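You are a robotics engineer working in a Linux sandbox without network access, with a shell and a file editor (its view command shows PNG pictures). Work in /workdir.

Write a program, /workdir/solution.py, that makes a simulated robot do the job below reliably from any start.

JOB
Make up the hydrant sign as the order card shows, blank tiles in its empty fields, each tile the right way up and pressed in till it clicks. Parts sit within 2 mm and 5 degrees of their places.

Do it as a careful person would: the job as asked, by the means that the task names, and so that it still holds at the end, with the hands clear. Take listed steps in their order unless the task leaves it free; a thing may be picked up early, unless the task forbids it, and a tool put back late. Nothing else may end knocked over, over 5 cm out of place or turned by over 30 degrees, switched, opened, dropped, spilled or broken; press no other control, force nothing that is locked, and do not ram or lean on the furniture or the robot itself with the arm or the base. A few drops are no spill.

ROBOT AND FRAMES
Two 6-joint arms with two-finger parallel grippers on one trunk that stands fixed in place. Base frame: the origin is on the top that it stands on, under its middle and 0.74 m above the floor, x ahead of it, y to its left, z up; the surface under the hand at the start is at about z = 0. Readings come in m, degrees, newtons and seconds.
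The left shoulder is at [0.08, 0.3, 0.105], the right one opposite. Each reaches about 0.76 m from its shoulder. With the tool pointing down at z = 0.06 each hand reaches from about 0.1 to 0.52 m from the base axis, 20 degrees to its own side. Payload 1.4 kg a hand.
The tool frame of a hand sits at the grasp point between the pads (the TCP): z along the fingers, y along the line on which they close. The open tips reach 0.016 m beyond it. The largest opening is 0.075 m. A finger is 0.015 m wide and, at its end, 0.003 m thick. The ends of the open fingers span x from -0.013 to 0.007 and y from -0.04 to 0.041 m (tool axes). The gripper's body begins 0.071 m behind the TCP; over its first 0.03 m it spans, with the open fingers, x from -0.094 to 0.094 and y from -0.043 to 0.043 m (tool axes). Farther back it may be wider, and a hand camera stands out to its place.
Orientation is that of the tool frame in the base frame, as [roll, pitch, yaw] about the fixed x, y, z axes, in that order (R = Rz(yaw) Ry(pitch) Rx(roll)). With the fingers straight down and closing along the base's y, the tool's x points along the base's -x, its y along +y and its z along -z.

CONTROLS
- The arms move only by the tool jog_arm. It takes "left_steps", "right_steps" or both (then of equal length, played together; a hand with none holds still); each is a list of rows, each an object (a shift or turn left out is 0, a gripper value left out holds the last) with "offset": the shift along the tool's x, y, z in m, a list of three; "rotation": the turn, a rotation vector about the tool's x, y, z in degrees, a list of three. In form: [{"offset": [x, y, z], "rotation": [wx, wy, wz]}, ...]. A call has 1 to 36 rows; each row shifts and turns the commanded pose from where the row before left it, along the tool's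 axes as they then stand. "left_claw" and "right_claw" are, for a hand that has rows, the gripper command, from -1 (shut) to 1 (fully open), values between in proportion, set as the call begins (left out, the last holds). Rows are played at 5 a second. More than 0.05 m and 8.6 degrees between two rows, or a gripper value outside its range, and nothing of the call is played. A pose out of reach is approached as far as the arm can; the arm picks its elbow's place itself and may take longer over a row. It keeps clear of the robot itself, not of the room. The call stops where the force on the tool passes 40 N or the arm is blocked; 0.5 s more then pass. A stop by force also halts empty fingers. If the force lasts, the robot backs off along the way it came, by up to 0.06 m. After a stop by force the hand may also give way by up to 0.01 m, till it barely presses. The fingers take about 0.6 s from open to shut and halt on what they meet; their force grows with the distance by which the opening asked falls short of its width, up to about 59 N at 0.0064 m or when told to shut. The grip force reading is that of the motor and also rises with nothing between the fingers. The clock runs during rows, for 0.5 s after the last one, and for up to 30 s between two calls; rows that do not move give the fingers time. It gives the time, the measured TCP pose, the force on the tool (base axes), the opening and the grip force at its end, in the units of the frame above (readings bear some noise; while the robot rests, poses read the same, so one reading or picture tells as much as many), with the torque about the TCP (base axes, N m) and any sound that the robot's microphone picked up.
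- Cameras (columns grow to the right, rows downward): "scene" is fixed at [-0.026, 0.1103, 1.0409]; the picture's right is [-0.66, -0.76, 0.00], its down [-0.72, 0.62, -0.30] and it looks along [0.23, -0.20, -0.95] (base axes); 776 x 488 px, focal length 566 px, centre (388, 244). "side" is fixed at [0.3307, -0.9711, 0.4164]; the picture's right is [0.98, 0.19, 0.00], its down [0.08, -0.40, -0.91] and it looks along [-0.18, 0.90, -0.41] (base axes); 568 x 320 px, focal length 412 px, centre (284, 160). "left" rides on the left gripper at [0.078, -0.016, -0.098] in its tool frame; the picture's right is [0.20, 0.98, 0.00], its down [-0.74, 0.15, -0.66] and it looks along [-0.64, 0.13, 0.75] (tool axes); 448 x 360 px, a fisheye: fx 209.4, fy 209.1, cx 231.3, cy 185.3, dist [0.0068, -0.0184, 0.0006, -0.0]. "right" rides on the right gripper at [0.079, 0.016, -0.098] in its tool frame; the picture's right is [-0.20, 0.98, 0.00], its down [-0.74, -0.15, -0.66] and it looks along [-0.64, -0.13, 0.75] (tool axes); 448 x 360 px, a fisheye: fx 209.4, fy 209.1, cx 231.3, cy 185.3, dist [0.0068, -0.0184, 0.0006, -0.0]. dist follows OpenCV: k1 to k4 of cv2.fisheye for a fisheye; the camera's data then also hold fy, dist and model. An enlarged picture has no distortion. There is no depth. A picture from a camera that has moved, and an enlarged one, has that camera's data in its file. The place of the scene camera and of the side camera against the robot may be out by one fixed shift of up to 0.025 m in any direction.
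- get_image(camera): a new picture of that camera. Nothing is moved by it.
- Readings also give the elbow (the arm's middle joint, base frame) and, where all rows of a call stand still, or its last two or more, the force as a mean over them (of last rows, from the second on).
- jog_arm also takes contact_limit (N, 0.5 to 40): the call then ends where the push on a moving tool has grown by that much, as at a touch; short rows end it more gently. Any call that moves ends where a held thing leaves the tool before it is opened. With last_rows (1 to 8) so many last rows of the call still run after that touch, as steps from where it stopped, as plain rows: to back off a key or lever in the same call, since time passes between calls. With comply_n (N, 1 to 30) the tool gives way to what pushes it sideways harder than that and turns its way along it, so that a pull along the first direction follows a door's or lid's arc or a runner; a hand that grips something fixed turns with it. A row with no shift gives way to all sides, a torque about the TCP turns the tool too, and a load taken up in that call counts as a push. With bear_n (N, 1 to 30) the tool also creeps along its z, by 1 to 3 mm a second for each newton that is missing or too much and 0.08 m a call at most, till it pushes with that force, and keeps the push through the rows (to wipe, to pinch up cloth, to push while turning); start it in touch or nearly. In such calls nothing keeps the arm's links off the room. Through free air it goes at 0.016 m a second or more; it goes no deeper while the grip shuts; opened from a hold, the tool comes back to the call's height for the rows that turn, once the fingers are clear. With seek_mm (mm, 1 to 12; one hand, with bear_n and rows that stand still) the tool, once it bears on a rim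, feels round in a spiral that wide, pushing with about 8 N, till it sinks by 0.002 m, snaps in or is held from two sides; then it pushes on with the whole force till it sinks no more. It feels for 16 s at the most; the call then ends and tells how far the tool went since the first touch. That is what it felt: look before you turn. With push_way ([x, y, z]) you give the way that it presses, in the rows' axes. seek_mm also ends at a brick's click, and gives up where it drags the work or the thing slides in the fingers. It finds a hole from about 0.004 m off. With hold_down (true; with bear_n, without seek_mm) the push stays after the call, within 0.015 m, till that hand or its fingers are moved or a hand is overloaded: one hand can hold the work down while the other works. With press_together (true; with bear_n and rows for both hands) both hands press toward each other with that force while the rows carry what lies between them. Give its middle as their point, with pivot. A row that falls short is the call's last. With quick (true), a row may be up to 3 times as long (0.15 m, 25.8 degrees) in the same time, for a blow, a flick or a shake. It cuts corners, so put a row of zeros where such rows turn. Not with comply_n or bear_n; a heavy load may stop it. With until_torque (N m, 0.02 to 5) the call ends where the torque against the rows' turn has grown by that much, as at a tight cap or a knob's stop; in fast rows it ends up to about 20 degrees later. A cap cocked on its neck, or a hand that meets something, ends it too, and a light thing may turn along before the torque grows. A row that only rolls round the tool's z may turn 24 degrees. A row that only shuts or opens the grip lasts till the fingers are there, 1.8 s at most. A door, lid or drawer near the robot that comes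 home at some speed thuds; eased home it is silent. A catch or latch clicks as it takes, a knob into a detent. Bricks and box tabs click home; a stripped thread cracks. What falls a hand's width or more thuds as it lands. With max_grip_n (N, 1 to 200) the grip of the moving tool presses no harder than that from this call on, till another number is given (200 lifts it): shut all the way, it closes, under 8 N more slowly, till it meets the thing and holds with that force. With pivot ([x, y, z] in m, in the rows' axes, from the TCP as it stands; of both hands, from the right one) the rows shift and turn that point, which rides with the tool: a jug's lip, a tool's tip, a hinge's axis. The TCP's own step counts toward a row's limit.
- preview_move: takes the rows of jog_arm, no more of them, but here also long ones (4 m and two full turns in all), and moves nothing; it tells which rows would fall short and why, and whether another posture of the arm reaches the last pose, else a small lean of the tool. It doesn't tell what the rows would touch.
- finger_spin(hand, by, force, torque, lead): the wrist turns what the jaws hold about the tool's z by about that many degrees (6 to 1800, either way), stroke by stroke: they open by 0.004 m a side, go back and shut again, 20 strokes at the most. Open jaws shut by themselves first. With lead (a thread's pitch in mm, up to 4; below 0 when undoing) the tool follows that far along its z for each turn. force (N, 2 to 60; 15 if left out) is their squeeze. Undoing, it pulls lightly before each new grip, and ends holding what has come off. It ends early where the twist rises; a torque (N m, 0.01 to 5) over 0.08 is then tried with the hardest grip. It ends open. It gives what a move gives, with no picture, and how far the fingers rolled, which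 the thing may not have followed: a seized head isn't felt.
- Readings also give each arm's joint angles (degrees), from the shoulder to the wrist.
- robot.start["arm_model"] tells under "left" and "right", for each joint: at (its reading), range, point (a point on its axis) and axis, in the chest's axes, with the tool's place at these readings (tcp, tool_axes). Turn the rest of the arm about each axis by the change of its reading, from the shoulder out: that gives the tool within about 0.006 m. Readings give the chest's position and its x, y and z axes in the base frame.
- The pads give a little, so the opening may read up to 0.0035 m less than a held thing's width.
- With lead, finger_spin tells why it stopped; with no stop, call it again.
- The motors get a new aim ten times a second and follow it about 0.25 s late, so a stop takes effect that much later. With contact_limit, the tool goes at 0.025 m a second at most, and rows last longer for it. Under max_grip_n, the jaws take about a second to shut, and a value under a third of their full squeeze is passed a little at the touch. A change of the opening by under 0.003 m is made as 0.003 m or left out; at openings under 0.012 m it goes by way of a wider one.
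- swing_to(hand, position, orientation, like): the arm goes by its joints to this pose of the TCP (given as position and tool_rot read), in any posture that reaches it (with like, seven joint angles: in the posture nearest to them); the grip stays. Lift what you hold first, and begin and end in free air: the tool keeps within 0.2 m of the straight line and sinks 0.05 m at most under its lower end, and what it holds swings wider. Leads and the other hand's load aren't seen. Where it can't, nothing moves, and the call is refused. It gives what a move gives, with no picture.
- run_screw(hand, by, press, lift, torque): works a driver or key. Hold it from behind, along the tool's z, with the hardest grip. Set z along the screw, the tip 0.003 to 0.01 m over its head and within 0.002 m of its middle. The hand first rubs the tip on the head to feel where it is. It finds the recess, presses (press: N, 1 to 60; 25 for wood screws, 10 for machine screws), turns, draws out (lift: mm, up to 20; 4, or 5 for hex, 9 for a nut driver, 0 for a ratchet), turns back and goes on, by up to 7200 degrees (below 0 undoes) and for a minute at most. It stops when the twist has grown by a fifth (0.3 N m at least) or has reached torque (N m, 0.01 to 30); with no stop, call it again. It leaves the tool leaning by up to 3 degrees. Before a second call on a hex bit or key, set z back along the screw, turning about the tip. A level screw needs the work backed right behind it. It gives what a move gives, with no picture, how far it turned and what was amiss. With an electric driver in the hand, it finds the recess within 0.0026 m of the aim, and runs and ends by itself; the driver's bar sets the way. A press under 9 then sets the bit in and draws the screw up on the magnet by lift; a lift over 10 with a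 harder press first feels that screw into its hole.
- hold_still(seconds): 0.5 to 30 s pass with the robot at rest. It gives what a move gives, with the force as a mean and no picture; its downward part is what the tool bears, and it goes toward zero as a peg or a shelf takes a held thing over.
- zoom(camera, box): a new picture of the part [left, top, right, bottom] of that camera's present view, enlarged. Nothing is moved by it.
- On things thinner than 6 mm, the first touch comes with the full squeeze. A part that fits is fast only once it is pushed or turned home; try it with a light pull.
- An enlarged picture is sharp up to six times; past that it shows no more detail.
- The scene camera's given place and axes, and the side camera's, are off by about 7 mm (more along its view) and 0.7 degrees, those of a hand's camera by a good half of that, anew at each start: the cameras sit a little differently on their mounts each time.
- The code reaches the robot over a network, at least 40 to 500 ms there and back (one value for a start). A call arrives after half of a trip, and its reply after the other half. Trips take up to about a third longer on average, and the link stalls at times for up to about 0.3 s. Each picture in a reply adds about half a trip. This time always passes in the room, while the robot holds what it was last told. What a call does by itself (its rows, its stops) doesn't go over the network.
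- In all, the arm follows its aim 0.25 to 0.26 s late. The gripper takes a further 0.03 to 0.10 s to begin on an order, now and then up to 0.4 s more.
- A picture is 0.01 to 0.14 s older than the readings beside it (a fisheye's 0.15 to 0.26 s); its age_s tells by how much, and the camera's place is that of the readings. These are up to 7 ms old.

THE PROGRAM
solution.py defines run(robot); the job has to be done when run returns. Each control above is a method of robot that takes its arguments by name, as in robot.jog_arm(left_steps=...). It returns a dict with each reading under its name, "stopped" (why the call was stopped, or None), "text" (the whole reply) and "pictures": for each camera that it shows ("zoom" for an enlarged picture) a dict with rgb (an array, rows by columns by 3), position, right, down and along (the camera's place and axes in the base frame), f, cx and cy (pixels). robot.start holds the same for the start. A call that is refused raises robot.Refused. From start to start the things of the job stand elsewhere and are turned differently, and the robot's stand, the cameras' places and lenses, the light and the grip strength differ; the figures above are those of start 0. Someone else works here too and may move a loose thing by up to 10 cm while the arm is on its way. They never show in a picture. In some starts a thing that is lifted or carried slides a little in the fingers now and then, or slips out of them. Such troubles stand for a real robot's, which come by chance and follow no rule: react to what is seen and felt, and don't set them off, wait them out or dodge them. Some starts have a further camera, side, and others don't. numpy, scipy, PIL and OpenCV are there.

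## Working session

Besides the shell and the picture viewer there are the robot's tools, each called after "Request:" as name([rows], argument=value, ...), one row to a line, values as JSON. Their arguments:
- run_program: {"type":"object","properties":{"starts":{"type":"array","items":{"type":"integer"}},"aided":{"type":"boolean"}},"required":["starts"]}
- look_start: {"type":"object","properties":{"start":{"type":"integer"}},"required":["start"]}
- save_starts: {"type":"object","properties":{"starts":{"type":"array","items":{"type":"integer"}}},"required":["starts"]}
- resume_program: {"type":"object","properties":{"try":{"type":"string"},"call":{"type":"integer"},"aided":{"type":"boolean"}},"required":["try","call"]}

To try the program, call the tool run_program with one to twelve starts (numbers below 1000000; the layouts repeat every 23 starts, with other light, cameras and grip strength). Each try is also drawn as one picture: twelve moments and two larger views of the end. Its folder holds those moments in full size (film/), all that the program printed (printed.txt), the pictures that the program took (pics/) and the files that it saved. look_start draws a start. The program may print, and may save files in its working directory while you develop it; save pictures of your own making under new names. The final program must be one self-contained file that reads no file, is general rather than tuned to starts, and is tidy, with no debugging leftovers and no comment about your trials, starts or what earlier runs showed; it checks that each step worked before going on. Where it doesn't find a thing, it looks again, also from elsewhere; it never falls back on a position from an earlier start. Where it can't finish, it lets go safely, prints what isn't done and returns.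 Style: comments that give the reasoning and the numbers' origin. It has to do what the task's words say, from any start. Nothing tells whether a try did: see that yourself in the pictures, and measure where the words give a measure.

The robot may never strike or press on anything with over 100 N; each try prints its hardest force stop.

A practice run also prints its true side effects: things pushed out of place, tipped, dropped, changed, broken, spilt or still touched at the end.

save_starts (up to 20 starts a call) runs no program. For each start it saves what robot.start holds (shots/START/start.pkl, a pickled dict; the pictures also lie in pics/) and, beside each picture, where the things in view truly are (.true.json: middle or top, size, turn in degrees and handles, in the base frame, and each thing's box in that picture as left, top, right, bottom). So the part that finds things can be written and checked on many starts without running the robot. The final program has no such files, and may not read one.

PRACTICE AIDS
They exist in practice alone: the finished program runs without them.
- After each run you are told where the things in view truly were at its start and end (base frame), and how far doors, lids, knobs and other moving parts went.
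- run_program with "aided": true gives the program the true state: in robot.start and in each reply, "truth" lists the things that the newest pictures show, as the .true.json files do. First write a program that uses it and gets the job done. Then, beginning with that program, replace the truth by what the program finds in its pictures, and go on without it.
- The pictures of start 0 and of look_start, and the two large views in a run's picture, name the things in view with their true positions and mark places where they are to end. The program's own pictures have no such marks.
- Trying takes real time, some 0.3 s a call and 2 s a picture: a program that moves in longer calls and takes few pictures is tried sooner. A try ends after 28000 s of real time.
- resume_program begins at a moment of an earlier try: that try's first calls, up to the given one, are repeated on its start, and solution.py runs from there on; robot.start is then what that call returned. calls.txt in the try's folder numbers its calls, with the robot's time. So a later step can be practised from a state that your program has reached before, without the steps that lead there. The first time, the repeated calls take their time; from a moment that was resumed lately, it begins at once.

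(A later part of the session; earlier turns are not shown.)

Request:
run_program(starts=[49,50,51,53,54,58])

```text
start 49: the program ran to its end; ended at 1573 s after 834 calls; force stops 0; side effects: none; picture: runs/028_start49/film.png
truly, at the start (base frame, m): letter tile middle [0.238, -0.259, 0.005], turned -117.0 degrees; digit tile middle [0.173, 0.267, 0.005], turned -89.0 degrees; digit tile middle [0.449, -0.203, 0.005], turned -37.0 degrees; digit tile middle [0.19, 0.152, 0.005], turned -111.0 degrees; number tile middle [0.416, -0.308, 0.005], turned -6.0 degrees; digit tile middle [0.396, -0.377, 0.005], turned 51.0 degrees; digit tile middle [0.291, 0.17, 0.005], turned -81.0 degrees; comma tile middle [0.35, 0.309, 0.005], turned -83.0 degrees; digit tile middle [0.327, -0.256, 0.005], turned -88.0 degrees; blank tile middle [0.345, -0.206, 0.005], turned -95.0 degrees; blank tile middle [0.405, 0.228, 0.005], turned -72.0 degrees; narrow blank tile middle [0.15, -0.186, 0.005], turned -166.0 degrees; blank tile middle [0.169, 0.208, 0.005], turned -54.0 degrees; blank tile middle [0.447, 0.163, 0.005], turned -128.0 degrees; digit tile middle [0.318, 0.263, 0.005], turned -105.0 degrees; comma tile middle [0.198, -0.425, 0.005], turned 34.0 degrees
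truly, at the end (base frame, m): letter tile middle [0.374, 0.067, 0.017], turned -90.0 degrees; digit tile middle [0.374, 0.03, 0.017], turned -90.0 degrees; digit tile middle [0.374, 0.002, 0.017], turned -90.0 degrees; digit tile middle [0.374, -0.025, 0.017], turned -90.0 degrees; number tile middle [0.378, -0.092, 0.017], turned -90.0 degrees; digit tile middle [0.315, 0.068, 0.017], turned -90.0 degrees; digit tile middle [0.315, 0.041, 0.017], turned -89.0 degrees; comma tile middle [0.315, 0.02, 0.017], turned -89.0 degrees; digit tile middle [0.315, -0.001, 0.017], turned -90.0 degrees; blank tile middle [0.315, -0.067, 0.017], turned 90.0 degrees; blank tile middle [0.263, 0.015, 0.017], turned 90.0 degrees; narrow blank tile middle [0.315, -0.088, 0.017], turned -90.0 degrees; blank tile middle [0.315, -0.109, 0.017], turned -90.0 degrees; blank tile middle [0.315, -0.039, 0.017], turned -90.0 degrees; digit tile middle [0.263, -0.013, 0.017], turned -90.0 degrees; comma tile middle [0.263, -0.034, 0.017], turned -89.0 degrees
Done: every tile has snapped in, and the sign reads as the card does.

start 50: the program ran to its end; ended at 1365 s after 842 calls; force stops 0; side effects: none; picture: runs/028_start50/film.png
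truly, at the start (base frame, m): letter tile middle [0.227, -0.325, 0.005], turned -113.0 degrees; digit tile middle [0.238, 0.236, 0.005], turned -73.0 degrees; digit tile middle [0.359, -0.257, 0.005], turned -70.0 degrees; digit tile middle [0.173, 0.08, 0.005], turned -81.0 degrees; number tile middle [0.447, -0.415, 0.005], turned -67.0 degrees; digit tile middle [0.315, -0.415, 0.005], turned -118.0 degrees; digit tile middle [0.276, 0.126, 0.005], turned -84.0 degrees; comma tile middle [0.298, 0.266, 0.005], turned -99.0 degrees; digit tile middle [0.414, -0.347, 0.005], turned -130.0 degrees; blank tile middle [0.146, -0.16, 0.005], turned 65.0 degrees; blank tile middle [0.456, 0.198, 0.005], turned -115.0 degrees; narrow blank tile middle [0.29, -0.299, 0.005], turned -135.0 degrees; blank tile middle [0.245, 0.17, 0.005], turned -90.0 degrees; blank tile middle [0.379, 0.255, 0.005], turned -91.0 degrees; digit tile middle [0.38, 0.18, 0.005], turned -100.0 degrees; comma tile middle [0.305, -0.499, 0.005], turned 62.0 degrees
truly, at the end (base frame, m): letter tile middle [0.374, 0.016, 0.017], turned -90.0 degrees; digit tile middle [0.374, -0.02, 0.017], turned -90.0 degrees; digit tile middle [0.374, -0.048, 0.017], turned -89.0 degrees; digit tile middle [0.374, -0.075, 0.017], turned -90.0 degrees; number tile middle [0.378, -0.142, 0.017], turned -90.0 degrees; digit tile middle [0.315, 0.018, 0.017], turned -91.0 degrees; digit tile middle [0.315, -0.009, 0.017], turned -90.0 degrees; comma tile middle [0.315, -0.03, 0.017], turned -91.0 degrees; digit tile middle [0.315, -0.051, 0.017], turned -89.0 degrees; blank tile middle [0.315, -0.117, 0.017], turned 90.0 degrees; blank tile middle [0.315, -0.159, 0.017], turned 90.0 degrees; narrow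 blank tile middle [0.315, -0.138, 0.017], turned 90.0 degrees; blank tile middle [0.315, -0.089, 0.017], turned -89.0 degrees; blank tile middle [0.263, -0.035, 0.017], turned 90.0 degrees; digit tile middle [0.263, -0.063, 0.017], turned -90.0 degrees; comma tile middle [0.263, -0.084, 0.017], turned -91.0 degrees
Done: every tile has snapped in, and the sign reads as the card does.

start 51: the program ran to its end; ended at 1651 s after 1590 calls; force stops 0; side effects: none; picture: runs/028_start51/film.png
truly, at the start (base frame, m): letter tile middle [0.087, -0.141, 0.005], turned 157.0 degrees; digit tile middle [0.302, 0.272, 0.005], turned -104.0 degrees; digit tile middle [0.421, -0.223, 0.005], turned -50.0 degrees; digit tile middle [0.19, 0.164, 0.005], turned -76.0 degrees; number tile middle [0.435, -0.289, 0.005], turned -163.0 degrees; digit tile middle [0.399, -0.394, 0.005], turned 31.0 degrees; digit tile middle [0.325, 0.173, 0.005], turned -88.0 degrees; comma tile middle [0.117, 0.365, 0.005], turned 139.0 degrees; digit tile middle [0.303, -0.31, 0.005], turned -113.0 degrees; blank tile middle [0.278, -0.238, 0.005], turned -128.0 degrees; blank tile middle [0.456, 0.22, 0.005], turned -71.0 degrees; narrow blank tile middle [0.188, -0.236, 0.005], turned -12.0 degrees; blank tile middle [0.142, 0.219, 0.005], turned -103.0 degrees; blank tile middle [0.281, 0.325, 0.005], turned -92.0 degrees; digit tile middle [0.385, 0.252, 0.005], turned -109.0 degrees; comma tile middle [0.301, -0.374, 0.005], turned -156.0 degrees
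truly, at the end (base frame, m): letter tile middle [0.374, 0.067, 0.017], turned -90.0 degrees; digit tile middle [0.374, 0.03, 0.017], turned -90.0 degrees; digit tile middle [0.374, 0.002, 0.017], turned -90.0 degrees; digit tile middle [0.374, -0.025, 0.017], turned -90.0 degrees; number tile middle [0.378, -0.092, 0.017], turned -90.0 degrees; digit tile middle [0.315, 0.069, 0.017], turned -90.0 degrees; digit tile middle [0.315, 0.041, 0.017], turned -90.0 degrees; comma tile middle [0.117, 0.365, 0.005], turned 139.0 degrees; digit tile middle [0.315, -0.001, 0.017], turned -90.0 degrees; blank tile middle [0.315, -0.067, 0.017], turned -90.0 degrees; blank tile middle [0.315, -0.039, 0.017], turned -90.0 degrees; narrow blank tile middle [0.315, -0.088, 0.017], turned 89.0 degrees; blank tile middle [0.142, 0.219, 0.005], turned -103.0 degrees; blank tile middle [0.315, -0.109, 0.017], turned 90.0 degrees; digit tile middle [0.385, 0.252, 0.005], turned -109.0 degrees; comma tile middle [0.315, 0.02, 0.017], turned -90.0 degrees
Stopped: the tiles are moved about without getting any further.
Not done: fields [14, 15, 16, 17], counted in reading order, are not as the card shows.

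start 53: the program ran to its end; ended at 1220 s after 799 calls; force stops 1, the hardest at 40 N; side effects: none; picture: runs/028_start53/film.png
truly, at the start (base frame, m): letter tile middle [0.181, -0.228, 0.005], turned -73.0 degrees; digit tile middle [0.315, 0.275, 0.005], turned -70.0 degrees; digit tile middle [0.412, -0.248, 0.005], turned -103.0 degrees; digit tile middle [0.181, 0.149, 0.005], turned -100.0 degrees; number tile middle [0.38, -0.393, 0.005], turned -37.0 degrees; digit tile middle [0.194, -0.301, 0.005], turned -106.0 degrees; digit tile middle [0.281, 0.159, 0.005], turned -85.0 degrees; comma tile middle [0.354, 0.333, 0.005], turned -81.0 degrees; digit tile middle [0.245, -0.243, 0.005], turned -93.0 degrees; blank tile middle [0.339, -0.244, 0.005], turned -89.0 degrees; blank tile middle [0.407, 0.235, 0.005], turned -110.0 degrees; narrow blank tile middle [0.243, -0.2, 0.005], turned -92.0 degrees; blank tile middle [0.162, 0.214, 0.005], turned -75.0 degrees; blank tile middle [0.483, 0.302, 0.005], turned -127.0 degrees; digit tile middle [0.344, 0.218, 0.005], turned -114.0 degrees; comma tile middle [0.279, -0.432, 0.005], turned 86.0 degrees
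truly, at the end (base frame, m): letter tile middle [0.374, 0.066, 0.017], turned -90.0 degrees; digit tile middle [0.374, 0.029, 0.017], turned -90.0 degrees; digit tile middle [0.374, 0.002, 0.017], turned -90.0 degrees; digit tile middle [0.374, -0.025, 0.017], turned -90.0 degrees; number tile middle [0.378, -0.092, 0.017], turned -90.0 degrees; digit tile middle [0.315, 0.068, 0.017], turned -90.0 degrees; digit tile middle [0.315, 0.041, 0.017], turned -90.0 degrees; comma tile middle [0.315, 0.02, 0.017], turned -90.0 degrees; digit tile middle [0.315, -0.001, 0.017], turned -90.0 degrees; blank tile middle [0.315, -0.067, 0.017], turned -90.0 degrees; blank tile middle [0.263, 0.015, 0.017], turned -90.0 degrees; narrow blank tile middle [0.315, -0.088, 0.017], turned 90.0 degrees; blank tile middle [0.315, -0.109, 0.017], turned -89.0 degrees; blank tile middle [0.315, -0.039, 0.017], turned 90.0 degrees; digit tile middle [0.263, -0.013, 0.017], turned -90.0 degrees; comma tile middle [0.263, -0.034, 0.017], turned -90.0 degrees
Done: every tile has snapped in, and the sign reads as the card does.

start 54: the program ran to its end; ended at 1294 s after 792 calls; force stops 0; side effects: none; picture: runs/028_start54/film.png
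truly, at the start (base frame, m): letter tile middle [0.252, -0.261, 0.005], turned -77.0 degrees; digit tile middle [0.317, 0.319, 0.005], turned -73.0 degrees; digit tile middle [0.388, -0.26, 0.005], turned -75.0 degrees; digit tile middle [0.165, 0.048, 0.005], turned -106.0 degrees; number tile middle [0.53, -0.285, 0.005], turned -65.0 degrees; digit tile middle [0.427, -0.32, 0.005], turned 99.0 degrees; digit tile middle [0.264, 0.173, 0.005], turned -86.0 degrees; comma tile middle [0.241, 0.326, 0.005], turned -147.0 degrees; digit tile middle [0.329, -0.306, 0.005], turned -107.0 degrees; blank tile middle [0.273, -0.209, 0.005], turned -113.0 degrees; blank tile middle [0.391, 0.215, 0.005], turned -102.0 degrees; narrow blank tile middle [0.115, -0.13, 0.005], turned -164.0 degrees; blank tile middle [0.185, 0.209, 0.005], turned -119.0 degrees; blank tile middle [0.436, 0.313, 0.005], turned -93.0 degrees; digit tile middle [0.294, 0.233, 0.005], turned -110.0 degrees; comma tile middle [0.232, -0.41, 0.005], turned 65.0 degrees
truly, at the end (base frame, m): letter tile middle [0.374, 0.067, 0.017], turned -90.0 degrees; digit tile middle [0.374, 0.03, 0.017], turned -90.0 degrees; digit tile middle [0.374, 0.002, 0.017], turned -91.0 degrees; digit tile middle [0.374, -0.025, 0.017], turned -90.0 degrees; number tile middle [0.378, -0.092, 0.017], turned -90.0 degrees; digit tile middle [0.315, 0.069, 0.017], turned -90.0 degrees; digit tile middle [0.315, 0.041, 0.017], turned -90.0 degrees; comma tile middle [0.263, -0.034, 0.017], turned -90.0 degrees; digit tile middle [0.315, -0.001, 0.017], turned -90.0 degrees; blank tile middle [0.315, -0.067, 0.017], turned -90.0 degrees; blank tile middle [0.315, -0.109, 0.017], turned 90.0 degrees; narrow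 blank tile middle [0.315, -0.088, 0.017], turned -90.0 degrees; blank tile middle [0.315, -0.039, 0.017], turned -90.0 degrees; blank tile middle [0.263, 0.015, 0.017], turned 90.0 degrees; digit tile middle [0.263, -0.013, 0.017], turned -89.0 degrees; comma tile middle [0.315, 0.02, 0.017], turned -90.0 degrees
Done: every tile has snapped in, and the sign reads as the card does.

start 58: the program ran to its end; ended at 1884 s after 1233 calls; force stops 0; side effects: none; picture: runs/028_start58/film.png
truly, at the start (base frame, m): letter tile middle [0.206, -0.347, 0.005], turned -112.0 degrees; digit tile middle [0.313, 0.263, 0.005], turned -62.0 degrees; digit tile middle [0.383, -0.277, 0.005], turned -92.0 degrees; digit tile middle [0.118, 0.023, 0.005], turned -109.0 degrees; number tile middle [0.451, -0.403, 0.005], turned 114.0 degrees; digit tile middle [0.386, -0.349, 0.005], turned -160.0 degrees; digit tile middle [0.258, 0.127, 0.005], turned -80.0 degrees; comma tile middle [0.236, 0.178, 0.005], turned -90.0 degrees; digit tile middle [0.285, -0.313, 0.005], turned -92.0 degrees; blank tile middle [0.291, -0.254, 0.005], turned -84.0 degrees; blank tile middle [0.392, 0.178, 0.005], turned -78.0 degrees; narrow blank tile middle [0.212, -0.28, 0.005], turned 117.0 degrees; blank tile middle [0.168, 0.187, 0.005], turned -97.0 degrees; blank tile middle [0.455, 0.215, 0.005], turned -102.0 degrees; digit tile middle [0.185, 0.127, 0.005], turned -100.0 degrees; comma tile middle [0.24, -0.48, 0.005], turned 136.0 degrees
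truly, at the end (base frame, m): letter tile middle [0.281, -0.358, 0.013], turned -126.0 degrees; digit tile middle [0.315, 0.019, 0.017], turned -91.0 degrees; digit tile middle [0.374, -0.048, 0.017], turned -89.0 degrees; digit tile middle [0.374, -0.075, 0.017], turned -90.0 degrees; number tile middle [0.378, -0.142, 0.017], turned -90.0 degrees; digit tile middle [0.374, -0.021, 0.017], turned -90.0 degrees; digit tile middle [0.315, -0.009, 0.017], turned -89.0 degrees; comma tile middle [0.315, -0.03, 0.017], turned -90.0 degrees; digit tile middle [0.315, -0.051, 0.017], turned -89.0 degrees; blank tile middle [0.315, -0.117, 0.017], turned -90.0 degrees; blank tile middle [0.315, -0.089, 0.017], turned -89.0 degrees; narrow blank tile middle [0.315, -0.138, 0.017], turned 90.0 degrees; blank tile middle [0.315, -0.159, 0.017], turned 91.0 degrees; blank tile middle [0.263, -0.035, 0.017], turned 90.0 degrees; digit tile middle [0.263, -0.063, 0.017], turned -90.0 degrees; comma tile middle [0.263, -0.084, 0.017], turned -90.0 degrees
Stopped: no tile for an open field is in reach.
Not done: fields [1], counted in reading order, are not as the card shows.
```

```bash
cd /workdir; python3 dev/rep.py runs/028_start{49,50,53,54} | grep -E "!|==|real|DROP" | cut -c1-200; python3 dev/rep.py runs/028_start51 runs/028_start58 | cut -c1-170; grep -h " cal " runs/028_start*/out.txt | awk '{print $3,$NF}' | awk 'NR%7==0' | tr '\n' ' '
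```

```text
== runs/028_start49
[834 1572s] real 1389.65 cpu 51.6
== runs/028_start50
140 R0 l12 g0 (7, 180) !147 a tile is not where it was seen
296 R0 r50 g180 (4, 0) n5 z-11.2 DROP !324 the right arm was stopped short of its aim S0.9 (87.3 59.9 9.0 0.0 0.0 164.0) FETCH
[842 1364s] real 1305.05 cpu 70.79
== runs/028_start53
[799 1220s] real 1219.12 cpu 43.52
== runs/028_start54
[792 1294s] real 1217.24 cpu 45.57
== runs/028_start51
[85 92s] loose 17 set()
[85 92s] loose 17 set()
85 R0 l25 g0 (1, 180) n1 z-10.2 |h1 -0.1 0.2 0.7 0.1 0.1 t0.9
117 R0 l25 g0 (0, 180) n1 z-12.2 |h2 0.1 -0.5 0.8 -0.4 0.4 t0.8
151 R0 r12 g180 (11, 180) n1 z-11.9 |h1 -0.1 -0.6 1.1 -0.3 0.5 t1.5
183 R0 r25 g180 (10, 180) n1 z-11.4 |h1 -0.5 -0.3 0.6 -0.2 0.9 t1.4
214 R0 l25 g180 (-239,138)->(-122,-150) [0.0 0.0 180.0]
235 R0 r25 g0 (2, 0) n1 z-11.6 |h1 0.1 0.3 0.8 0.2 -0.2 t1.4
269 R0 l25 g180 (-184,-128)->(-62,-169) [0.0 0.0 180.0]
276 R0 l25 g180 (-184,-128)->(-62,-169) [0.0 0.0 180.0]
293 R0 r12 g180 (7, 180) n1 z-11.2 |h2 -0.4 -0.7 0.9 -0.0 0.3 t1.4
328 R0 l25 g180 (6, 0) n1 z-11.1 |h1 -0.2 -0.3 0.9 -0.3 0.7 t1.0
375 R14 l12 g270 (-385,-201)->(-482,-116) [-8.1 -13.5 -61.6]
395 R27 r25 g180 (8, 180) n1 z-11.4 |h1 0.1 -0.4 0.8 0.1 -0.2 t1.5
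429 R27 r50 g180 (4, 180) n3 z-11.0 |h1 -0.6 -0.4 0.6 -0.5 0.5 t1.4
466 R27 r25 g0 (9, 0) n2 z-10.2 |h1 -0.4 -0.2 1.2 -0.0 0.9 t1.4
500 R27 l25 g180 (-345,-37)->(-142,-151) [0.0 0.0 180.0]
518 R27 r25 g0 (3, 0) n1 z-11.1 |h1 0.2 0.2 1.1 0.1 -0.2 t1.4
552 R27 r25 g0 (12, 0) n2 z-11.1 |h2 0.2 -0.1 0.9 -0.0 -0.5 t1.5
587 R27 r25 g90 (373,81)->(98,-147) [0.0 0.0 90.0]
606 R27 l25 g180 (5, 0) n1 z-12.2 |h2 -0.1 -0.1 0.9 -0.4 0.6 t1.0
646 R28 l12 g270 (-385,-206)->(-482,-116) [-13.5 -22.5 -61.0]
[1586 1010s] Error Traceback (most recent call last):
[1590 1651s] FILLED 13
[1590 1651s] real 1930.96 cpu 602.6
== runs/028_start58
[79 92s] loose 17 set()
[79 92s] loose 17 set()
79 R0 l12 g180 (7, 0) n1 z-11.2 |h1 0.5 -0.4 0.3 -0.5 -0.3 t1.2
108 R0 l25 g180 (6, 0) n1 z-12.2 |h1 -7.9 -1.0 3.8 -0.3 2.0 |h3 -0.2 0.4 0.9 -0.3 0.5 t1.2
149 R0 l25 g180 (5, 0) n1 z-11.8 |h2 -0.1 -0.3 1.2 -0.1 0.7 t1.3
181 R0 r25 g180 (1, 180) n1 z-11.3 |h1 -0.2 -0.4 1.3 -0.3 0.7 t1.2
212 R0 r12 g180 (15, 180) n1 z-11.1 DROP !226 the right arm was stopped on its way S0.37 (111.3 88.4 9.0 0.0 0.0 91.2)
238 R0 r25 g0 (0, 0) n2 z-11.9 DROP !256 the right arm was stopped on its way S0.25 (15.0 -89.9 9.0 0.0 0.0 89.9)
453 R0 r50 g180 (4, 180) n2 z-11.1 |h1 -0.7 -0.2 0.3 -0.6 0.1 t1.1
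487 R0 r12 g0 (11, 0) n1 z-11.6 |h1 -0.2 -0.4 1.0 -0.1 0.1 t1.2
519 R0 r25 g180 (8, 180) n1 z-11.6 |h1 0.1 -0.3 1.0 0.2 -0.4 t1.2
550 R0 r25 g0 (2, 0) n1 z-10.7 |h1 0.1 -0.4 1.0 0.2 -0.4 t1.1
580 R0 r25 g180 (3, 180) n1 z-12.0 |h1 -0.1 -0.3 1.0 0.2 -0.6 t1.2
611 R0 r25 g0 (10, 0) n1 z-11.3 |h1 -0.2 -0.3 1.0 -0.2 0.7 t1.2
643 R0 l25 g180 (-248,74)->(-193,-59) [-34.4 0.0 176.7]
662 R0 r25 g0 (9, 0) n1 z-11.7 |h1 0.0 -0.4 1.2 -0.2 0.6 t1.2
697 R0 l25 g90 (-257,-150)->(-193,-59) [0.0 0.0 90.0]
715 R0 r25 g0 (12, 0) n1 z-11.8 |h2 0.4 -0.1 1.2 -0.5 -0.3 t1.2
752 R0 r12 g180 (400,-66)->(27,-158) [0.0 0.0 180.0]
770 R0 l12 g0 (15, 180) n2 z-12.0 |h1 0.1 -0.2 0.8 -0.8 -0.2 t1.8
808 R0 l25 g0 (14, 180) n1 z-12.2 |h1 -0.4 0.4 1.0 0.3 0.6 t1.5
838 R0 l25 g180 (13, 0) n2 z-10.3 |h2 -0.4 -0.1 1.9 -0.5 -0.0 t2.0
875 R0 l25 g180 (-196,17)->(-193,-59) [0.0 0.0 180.0]
893 R0 r25 g0 (16, 0) n2 z-10.8 |h1 0.3 0.0 2.8 -0.9 -0.7 t1.1 !929 no tile for an open field is in reach !1027 no tile for an open field is in reach !1128 no tile for an
[1229 1874s] Error Traceback (most recent call last):
[1233 1884s] FILLED 16
[1233 1884s] real 1620.51 cpu 119.08
left 0.87 right 0.81 left 0.73 right 1.16 left 0.77 right 0.98 left 1.08 right 1.08 left 0.85 right 0.96 left 0.79 right 0.98 
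```

View /workdir/runs/028_start51/film.png

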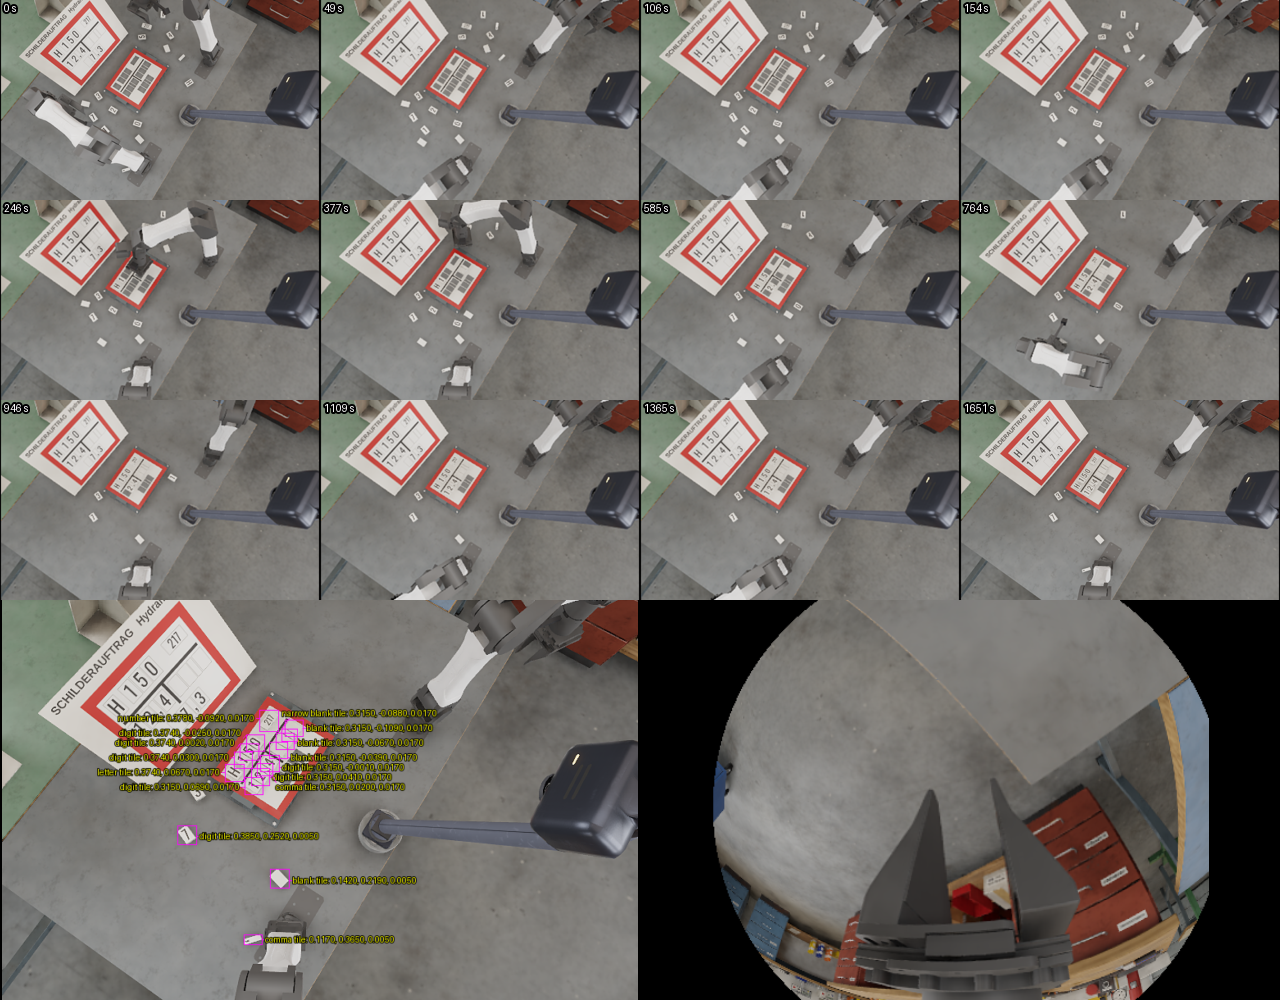

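```bash
cd /workdir && awk -F'[][ ]' '$2>=340 && $2<=395' runs/028_start51/out.txt | grep -v creep | cut -c1-190 | head -70; echo ....; awk -F'[][ ]' '$2>=636 && $2<=680' runs/028_start51/out.txt | grep -v creep | cut -c1-190 | head -40; ls runs/028_start51/*.pkl | grep /c
```

```text
[340 516s] held 1.0 37.1 [   1.47   -0.    -11.13   -1.22   -0.03 -179.93] moved [ 0.19  0.    0.4   0.02 -0.69  0.06]
[344 521s] locate 1.0 1 [ 1.26 -0.64  0.11  0.14  0.32  0.07] F [-0.9  -0.91 -0.07]
[344 521s] held 0.76 37.1 [   1.51    0.    -11.12   -1.55   -0.05 -179.94] moved [-0.04 -0.01  0.01  0.01 -0.21 -0.01]
[344 521s] hover [ 1.35  1.77 -0.64  0.18 -0.37  0.05]
[346 527s] locate 1.0 1 [ 2.94 -1.64  0.77  0.48  0.47 -0.12] F [4.54 4.05 5.1 ]
[346 527s] flat 6 [-0.17 -0.3   0.91 -0.3   0.67 -0.02]
[351 534s] locate 1.0 1 [ 0.79  0.18  0.43  0.11 -0.15 -0.13] F [ 1.2  -0.01  4.1 ]
[351 534s] touch [ 0.14 -0.48  0.99]
[352 535s] press 12 [-0.2  0.2  9.5]
[353 537s] press 20 [ 0.5   0.29 19.3 ]
[354 538s] press 26 [ 0.5  -0.11 24.2 ]
[355 539s]    * jog_arm {'heard': 'snap'}
[355 539s] press 32 [ 0.49 -0.81 28.  ]
[360 549s] checkpoint set7
[360 549s] PLAN left (12.0, 38.0) [-384.85 -200.83   -7.3     0.     -0.     49.  ] 270 [ -0.  -0. -90.] [-482.49 -115.74   -7.3     0.      0.      0.  ]
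[362 551s] refused
[362 551s] PLAN left (12.0, 38.0) [-384.85 -200.83   -7.3     0.     -0.     49.  ] 270 [-11.77 -11.77 -89.44] [-482.49 -115.74   -7.3     0.      0.      0.  ]
[363 551s] refused
[363 551s] PLAN left (12.0, 38.0) [-384.85 -200.83   -7.3     0.     -0.     49.  ] 270 [ 17.26  17.26 -88.79] [-482.49 -115.74   -7.3     0.      0.      0.  ]
[364 551s] refused
[364 551s] PLAN left (12.0, 38.0) [-384.85 -200.83   -7.3     0.     -0.     49.  ] 180 [ 38.96  -0.   175.73] [-482.49 -115.74   -7.3     0.      0.      0.  ]
[365 551s] refused
[365 551s] PLAN left (12.0, 38.0) [-384.85 -200.83   -7.3     0.     -0.     49.  ] 270 [-19.61 -19.61 -88.44] [-482.49 -115.74   -7.3     0.      0.      0.  ]
[366 551s] refused
[366 551s] PLAN left (12.0, 38.0) [-384.85 -200.83   -7.3     0.     -0.     49.  ] 270 [  0.   0. -75.] [-482.49 -115.74   -7.3     0.      0.      0.  ]
[367 551s] refused
[367 551s] PLAN left (12.0, 38.0) [-384.85 -200.83   -7.3     0.     -0.     49.  ] 270 [ -9.81 -12.79 -74.55] [-482.49 -115.74   -7.3     0.      0.      0.  ]
[368 551s] refused
[368 551s] PLAN left (12.0, 38.0) [-384.85 -200.83   -7.3     0.     -0.     49.  ] 270 [ 14.39  18.75 -74.02] [-482.49 -115.74   -7.3     0.      0.      0.  ]
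[369 551s] refused
[369 551s] PLAN left (12.0, 38.0) [-384.85 -200.83   -7.3     0.     -0.     49.  ] 270 [-16.35 -21.3  -73.73] [-482.49 -115.74   -7.3     0.      0.      0.  ]
[370 551s] refused
[370 551s] PLAN left (12.0, 38.0) [-384.85 -200.83   -7.3     0.     -0.     49.  ] 270 [  -0.   -0. -105.] [-482.49 -115.74   -7.3     0.      0.      0.  ]
[371 551s] refused
[371 551s] PLAN left (12.0, 38.0) [-384.85 -200.83   -7.3     0.     -0.     49.  ] 270 [ -13.73  -10.54 -104.32] [-482.49 -115.74   -7.3     0.      0.      0.  ]
[372 551s] refused
[372 551s] PLAN left (12.0, 38.0) [-384.85 -200.83   -7.3     0.     -0.     49.  ] 270 [  20.13   15.44 -103.54] [-482.49 -115.74   -7.3     0.      0.      0.  ]
[373 551s] refused
[373 551s] PLAN left (12.0, 38.0) [-384.85 -200.83   -7.3     0.     -0.     49.  ] 270 [ -22.86  -17.54 -103.12] [-482.49 -115.74   -7.3     0.      0.      0.  ]
[374 551s] refused
[374 551s] PLAN left (12.0, 38.0) [-384.85 -200.83   -7.3     0.     -0.     49.  ] 270 [  0.   0. -62.] [-482.49 -115.74   -7.3     0.      0.      0.  ]
[375 551s] refused
[375 551s] PLAN left (12.0, 38.0) [-384.85 -200.83   -7.3     0.     -0.     49.  ] 270 [ -8.11 -13.5  -61.63] [-482.49 -115.74   -7.3     0.      0.      0.  ]
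[381 568s] seen 1.0 [-3.97 -2.98  2.79 -0.    0.02 -0.09] (12.0, 38.0) rise 12.18
[382 568s] too near
[382 568s] PLAN left (12.0, 38.0) [-385.21 -205.78   -7.3     0.      0.     48.91] 270 [  -0.   -0. -118.] [-482.49 -115.74   -7.3     0.      0.      0.  ]
[383 568s] refused
[383 568s] PLAN left (12.0, 38.0) [-385.21 -205.78   -7.3     0.      0.     48.91] 270 [ -15.43   -9.27 -117.21] [-482.49 -115.74   -7.3     0.      0.      0.  ]
[384 568s] refused
[384 568s] PLAN left (12.0, 38.0) [-385.21 -205.78   -7.3     0.      0.     48.91] 270 [  22.61   13.58 -116.31] [-482.49 -115.74   -7.3     0.      0.      0.  ]
[385 568s] refused
[385 568s] PLAN left (12.0, 38.0) [-385.21 -205.78   -7.3     0.      0.     48.91] 270 [ -25.68  -15.43 -115.81] [-482.49 -115.74   -7.3     0.      0.      0.  ]
[386 568s] refused
[386 568s] PLAN left (12.0, 38.0) [-385.21 -205.78   -7.3     0.      0.     48.91] 270 [  -0.   -0. -128.] [-482.49 -115.74   -7.3     0.      0.      0.  ]
[387 568s] refused
[387 568s] PLAN left (12.0, 38.0) [-385.21 -205.78   -7.3     0.      0.     48.91] 270 [ -16.74   -8.16 -127.12] [-482.49 -115.74   -7.3     0.      0.      0.  ]
[388 568s] refused
[388 568s] PLAN left (12.0, 38.0) [-385.21 -205.78   -7.3     0.      0.     48.91] 270 [  24.51   11.96 -126.11] [-482.49 -115.74   -7.3     0.      0.      0.  ]
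[389 568s] refused
[389 568s] PLAN left (12.0, 38.0) [-385.21 -205.78   -7.3     0.      0.     48.91] 270 [ -27.84  -13.58 -125.56] [-482.49 -115.74   -7.3     0.      0.      0.  ]
[390 568s] refused
[390 568s] PLAN left (12.0, 38.0) [-385.21 -205.78   -7.3     0.      0.     48.91] 270 [  -0.   -0. -137.] [-482.49 -115.74   -7.3     0.      0.      0.  ]
[391 568s] refused
[391 568s] PLAN left (12.0, 38.0) [-385.21 -205.78   -7.3     0.      0.     48.91] 270 [ -17.91   -7.05 -136.03] [-482.49 -115.74   -7.3     0.      0.      0.  ]
[392 568s] refused
[392 568s] PLAN left (12.0, 38.0) [-385.21 -205.78   -7.3     0.      0.     48.91] 270 [  26.22   10.33 -134.92] [-482.49 -115.74   -7.3     0.      0.      0.  ]
[393 568s] refused
[393 568s] PLAN left (12.0, 38.0) [-385.21 -205.78   -7.3     0.      0.     48.91] 270 [ -29.78  -11.73 -134.31] [-482.49 -115.74   -7.3     0.      0.      0.  ]
[394 568s] refused
[394 568s] PLAN left (12.0, 38.0) [-385.21 -205.78   -7.3     0.      0.     48.91] 90 [ 0.  0. 43.] [-482.49 -115.74   -7.3     0.      0.    -45.  ]
....
[636 988s] press 12 [-0.4  0.  11.2]
[637 989s] press 20 [-0.09  0.5  19.2 ]
[638 990s] press 26 [-0.6  -0.19 24.4 ]
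[639 991s]    * jog_arm {'heard': 'snap'}
[639 991s] press 32 [ 0.2  0.1 29.1]
[644 1001s] checkpoint set13
[644 1001s] PLAN left (12.0, 38.0) [-385.21 -205.78   -7.3     0.      0.     48.91] 270 [ 11.9   19.8  -61.21] [-482.49 -115.74   -7.3     0.      0.      0.  ]
[646 1004s] refused
[646 1004s] PLAN left (12.0, 38.0) [-385.21 -205.78   -7.3     0.      0.     48.91] 270 [-13.52 -22.5  -60.97] [-482.49 -115.74   -7.3     0.      0.      0.  ]
[652 1010s] seen 1.0 [ 0.09 -0.37  3.53 -0.   -0.01  0.12] (12.0, 38.0) rise 12.12
[653 1010s] too near
[653 1010s] PLAN left (12.0, 38.0) [-384.87 -205.95   -7.3     0.      0.     49.03] 270 [ -0.  -0. -90.] [-482.49 -115.74   -7.3     0.      0.      0.  ]
[654 1010s] refused
[654 1010s] PLAN left (12.0, 38.0) [-384.87 -205.95   -7.3     0.      0.     49.03] 270 [-11.77 -11.77 -89.44] [-482.49 -115.74   -7.3     0.      0.      0.  ]
[655 1010s] refused
[655 1010s] PLAN left (12.0, 38.0) [-384.87 -205.95   -7.3     0.      0.     49.03] 270 [ 17.26  17.26 -88.79] [-482.49 -115.74   -7.3     0.      0.      0.  ]
[656 1010s] refused
[656 1010s] PLAN left (12.0, 38.0) [-384.87 -205.95   -7.3     0.      0.     49.03] 270 [-19.61 -19.61 -88.44] [-482.49 -115.74   -7.3     0.      0.      0.  ]
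[657 1010s] refused
[657 1010s] PLAN left (12.0, 38.0) [-384.87 -205.95   -7.3     0.      0.     49.03] 270 [  -0.   -0. -105.] [-482.49 -115.74   -7.3     0.      0.      0.  ]
[658 1010s] refused
[658 1010s] PLAN left (12.0, 38.0) [-384.87 -205.95   -7.3     0.      0.     49.03] 270 [ -13.73  -10.54 -104.32] [-482.49 -115.74   -7.3     0.      0.      0.  ]
[659 1010s] refused
[659 1010s] PLAN left (12.0, 38.0) [-384.87 -205.95   -7.3     0.      0.     49.03] 270 [  20.13   15.44 -103.54] [-482.49 -115.74   -7.3     0.      0.      0.  ]
[660 1010s] refused
[660 1010s] PLAN left (12.0, 38.0) [-384.87 -205.95   -7.3     0.      0.     49.03] 270 [ -22.86  -17.54 -103.12] [-482.49 -115.74   -7.3     0.      0.      0.  ]
[661 1010s] refused
[661 1010s] PLAN left (12.0, 38.0) [-384.87 -205.95   -7.3     0.      0.     49.03] 270 [  -0.   -0. -118.] [-482.49 -115.74   -7.3     0.      0.      0.  ]
[662 1010s] refused
[662 1010s] PLAN left (12.0, 38.0) [-384.87 -205.95   -7.3     0.      0.     49.03] 270 [ -15.43   -9.27 -117.21] [-482.49 -115.74   -7.3     0.      0.      0.  ]
[663 1010s] refused
[663 1010s] PLAN left (12.0, 38.0) [-384.87 -205.95   -7.3     0.      0.     49.03] 270 [  22.61   13.58 -116.31] [-482.49 -115.74   -7.3     0.      0.      0.  ]
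[664 1010s] refused
[664 1010s] PLAN left (12.0, 38.0) [-384.87 -205.95   -7.3     0.      0.     49.03] 270 [ -25.68  -15.43 -115.81] [-482.49 -115.74   -7.3     0.      0.      0.  ]
[665 1010s] refused
[665 1010s] PLAN left (12.0, 38.0) [-384.87 -205.95   -7.3     0.      0.     49.03] 270 [  -0.   -0. -128.] [-482.49 -115.74   -7.3     0.      0.      0.  ]
[666 1010s] refused
[666 1010s] PLAN left (12.0, 38.0) [-384.87 -205.95   -7.3     0.      0.     49.03] 270 [ -16.74   -8.16 -127.12] [-482.49 -115.74   -7.3     0.      0.      0.  ]
[667 1010s] refused
[667 1010s] PLAN left (12.0, 38.0) [-384.87 -205.95   -7.3     0.      0.     49.03] 270 [  24.51   11.96 -126.11] [-482.49 -115.74   -7.3     0.      0.      0.  ]
runs/028_start51/c0085_prep.pkl
runs/028_start51/c0117_set1.pkl
runs/028_start51/c0151_set2.pkl
runs/028_start51/c0183_set3.pkl
runs/028_start51/c0214_set4.pkl
runs/028_start51/c0269_set5.pkl
runs/028_start51/c0328_set6.pkl
runs/028_start51/c0360_set7.pkl
runs/028_start51/c0429_set8.pkl
runs/028_start51/c0466_set9.pkl
runs/028_start51/c0500_set10.pkl
runs/028_start51/c0552_set11.pkl
runs/028_start51/c0587_set12.pkl
runs/028_start51/c0644_set13.pkl
```

```bash
cd /workdir && awk -F'[][ ]' '$2>=210 && $2<=275' runs/028_start58/out.txt | grep -v creep | cut -c1-260 | head -70; ls runs/028_start58/ | grep -E "^o0(2[1-9]|30)"| tr '\n' ' '
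```

```text
[212 317s] checkpoint set4
[212 317s] PLAN right (12.0, 38.0) [409.26 -78.11  -7.3    0.    -0.    46.34] 180 [  0.   0. 180.] (15, 180)
[218 323s] seen 1.0 [-1.1  -4.36 -0.36 -0.   -0.02  0.85] (12.0, 38.0) rise 12.25
[221 326s] nearmoved [-0.01 -0.12 -0.82 -0.01 -0.07  0.1 ]
[221 326s] near 0.0 1.0 place [411.73 -82.    -8.48   0.03  -0.09  47.3 ] off [-1.91 -0.98 -0.24 -0.01  0.51 -0.18]
[224 330s] held 0.95 37.2 [  -2.26   -0.    -11.11    2.68    0.28 -179.74] moved [ 0.36  0.    0.33 -0.18  2.22  0.25]
[225 332s]    * jog_arm {'stopped': 'stopped in row 4 (right hand): the held thing left the tool; the commanded pose is now the measured one', 'stopped in row 4 (right hand)': 'the held thing left the tool; the commanded pose is now the measured one'}
[225 332s] SHORT time_s: 331.8
[226 333s] TROUBLE the right arm was stopped on its way
[226 333s] checkpoint trouble
[238 337s] STRAY 0.37 [111.35  88.44   9.     0.     0.    91.21] set()
[238 337s] PLAN right (25.0, 38.0) [ 276.75 -111.68   -7.3    -0.     -0.    158.15] 0 [0. 0. 0.] (0, 0)
[244 356s] seen 0.95 [-3.88  1.43 -0.12  0.01  0.04 -0.05] (25.0, 38.0) rise -0.07
[248 361s] nearmoved [-0.23  0.89 -1.41  0.01  0.19  0.  ]
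[248 361s] near 0.0 1.0 place [ 279.7  -115.38   -8.83   -0.31    0.08  158.1 ] off [-0.44 -1.22  1.62 -0.1  -0.19  0.01]
[251 365s] nearmoved [0.63 0.04 0.47 0.02 0.18 0.12]
[251 365s] near -0.49 1.0 place [ 279.1  -115.17   -8.36   -0.56    0.15  158.22] off [-2.25 -0.87  0.57 -0.57  0.11 -0.23]
[254 369s] held 0.86 37.2 [  2.13   0.14 -11.86   0.24  -1.14   0.36] moved [-0.12  0.14  0.4   0.24 -1.02  0.36]
[255 371s]    * jog_arm {'stopped': 'stopped in row 8 (right hand): the held thing left the tool; the commanded pose is now the measured one', 'stopped in row 8 (right hand)': 'the held thing left the tool; the commanded pose is now the measured one'}
[255 371s] SHORT time_s: 371.3
[256 372s] TROUBLE the right arm was stopped on its way
[256 372s] checkpoint trouble
[268 377s] STRAY 0.25 [ 15.03 -89.93   9.     0.     0.    89.89] {0}
o0212_glance.jpg o0218_tiles.jpg o0221_near.jpg o0224_held.jpg o0230_survey.jpg o0231_survey.jpg o0232_survey.jpg o0233_survey.jpg o0234_survey.jpg o0235_survey.jpg o0236_survey.jpg o0237_survey.jpg o0238_glance.jpg o0238_stray.jpg o0244_tiles.jpg o0248_near.jpg o0251_near.jpg o0254_held.jpg o0260_survey.jpg o0261_survey.jpg o0262_survey.jpg o0263_survey.jpg o0264_survey.jpg o0265_survey.jpg o0266_survey.jpg o0267_survey.jpg o0268_glance.jpg o0268_stray.jpg o0273_search.jpg o0277_search.jpg o0281_search.jpg o0285_search.jpg o0289_search.jpg o0293_search.jpg o0297_search.jpg o0301_search.jpg o0305_search.jpg o0309_search.jpg 
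```

View /workdir/runs/028_start58/film.png

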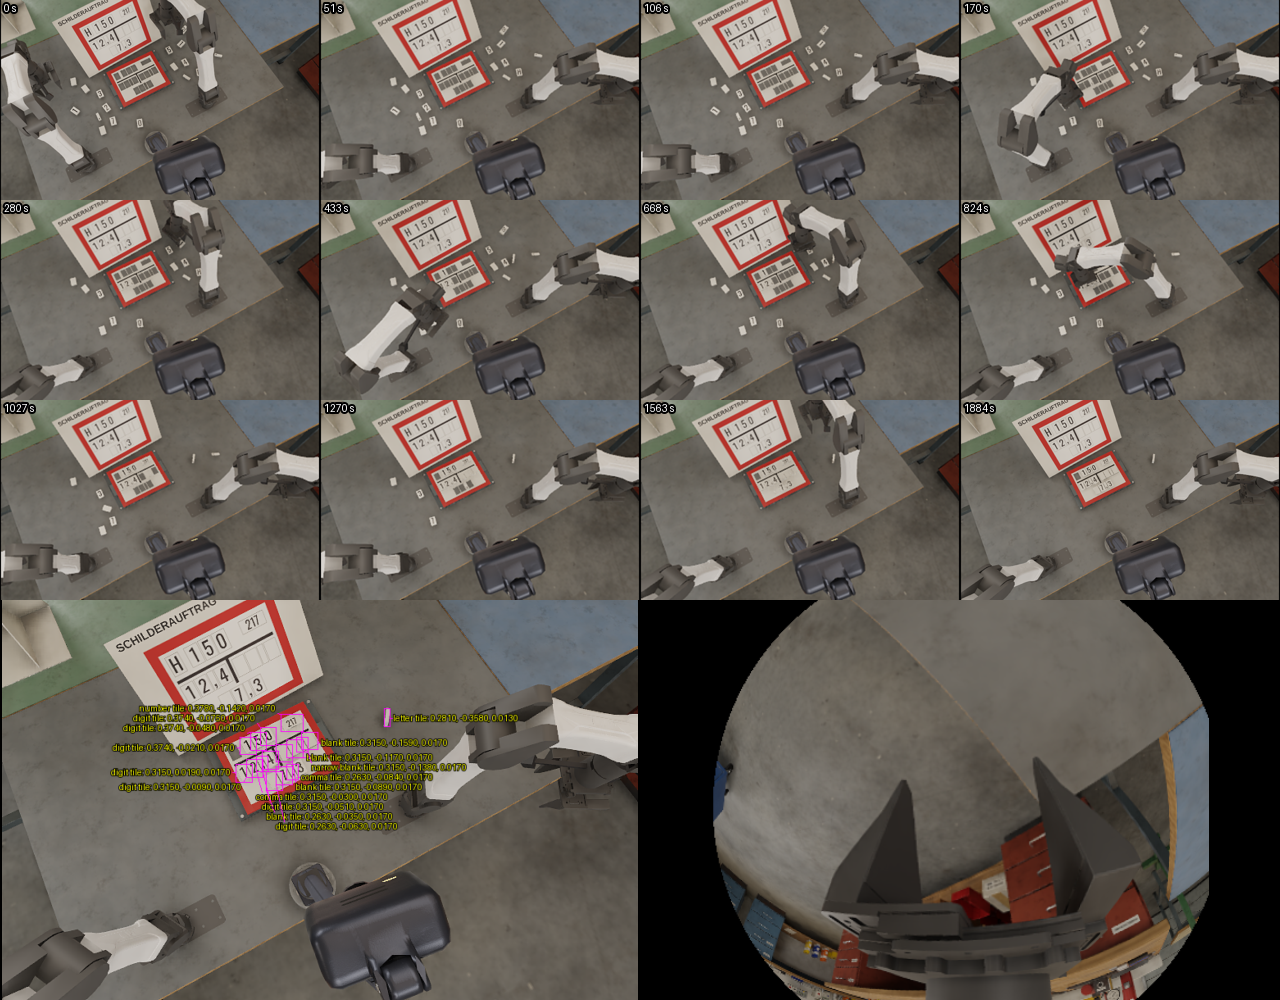

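```bash
cd /workdir && python3 - <<'EOF'
import pickle,re
L=open('runs/028_start51/out.txt').read().splitlines()
import collections
c=collections.Counter()
for l in L:
    n=int(l[1:].split()[0]) if l.startswith('[') else 0
    if n>640:
        for k in ('refused','too near','seen','near ','TROUBLE','SHORT'):
            if k in l: c[k]+=1
print(c)
print([l[:150] for l in L if 'seen' in l and int(l[1:].split()[0])>640][:12])
EOF
grep -l "left the tool" runs/02[2-68]_start*/out.txt; grep -c "left the tool" runs/02[2-68]_start*/out.txt | grep -v ":0"; ls -d runs/02[2-68]_start* | wc -l
```

```text
Counter({'refused': 934, 'seen': 1, 'too near': 1})
['[652 1010s] seen 1.0 [ 0.09 -0.37  3.53 -0.   -0.01  0.12] (12.0, 38.0) rise 12.12']
runs/026_start16/out.txt
runs/028_start50/out.txt
runs/028_start58/out.txt
runs/026_start16/out.txt:1
runs/028_start50/out.txt:1
runs/028_start58/out.txt:2
32
```

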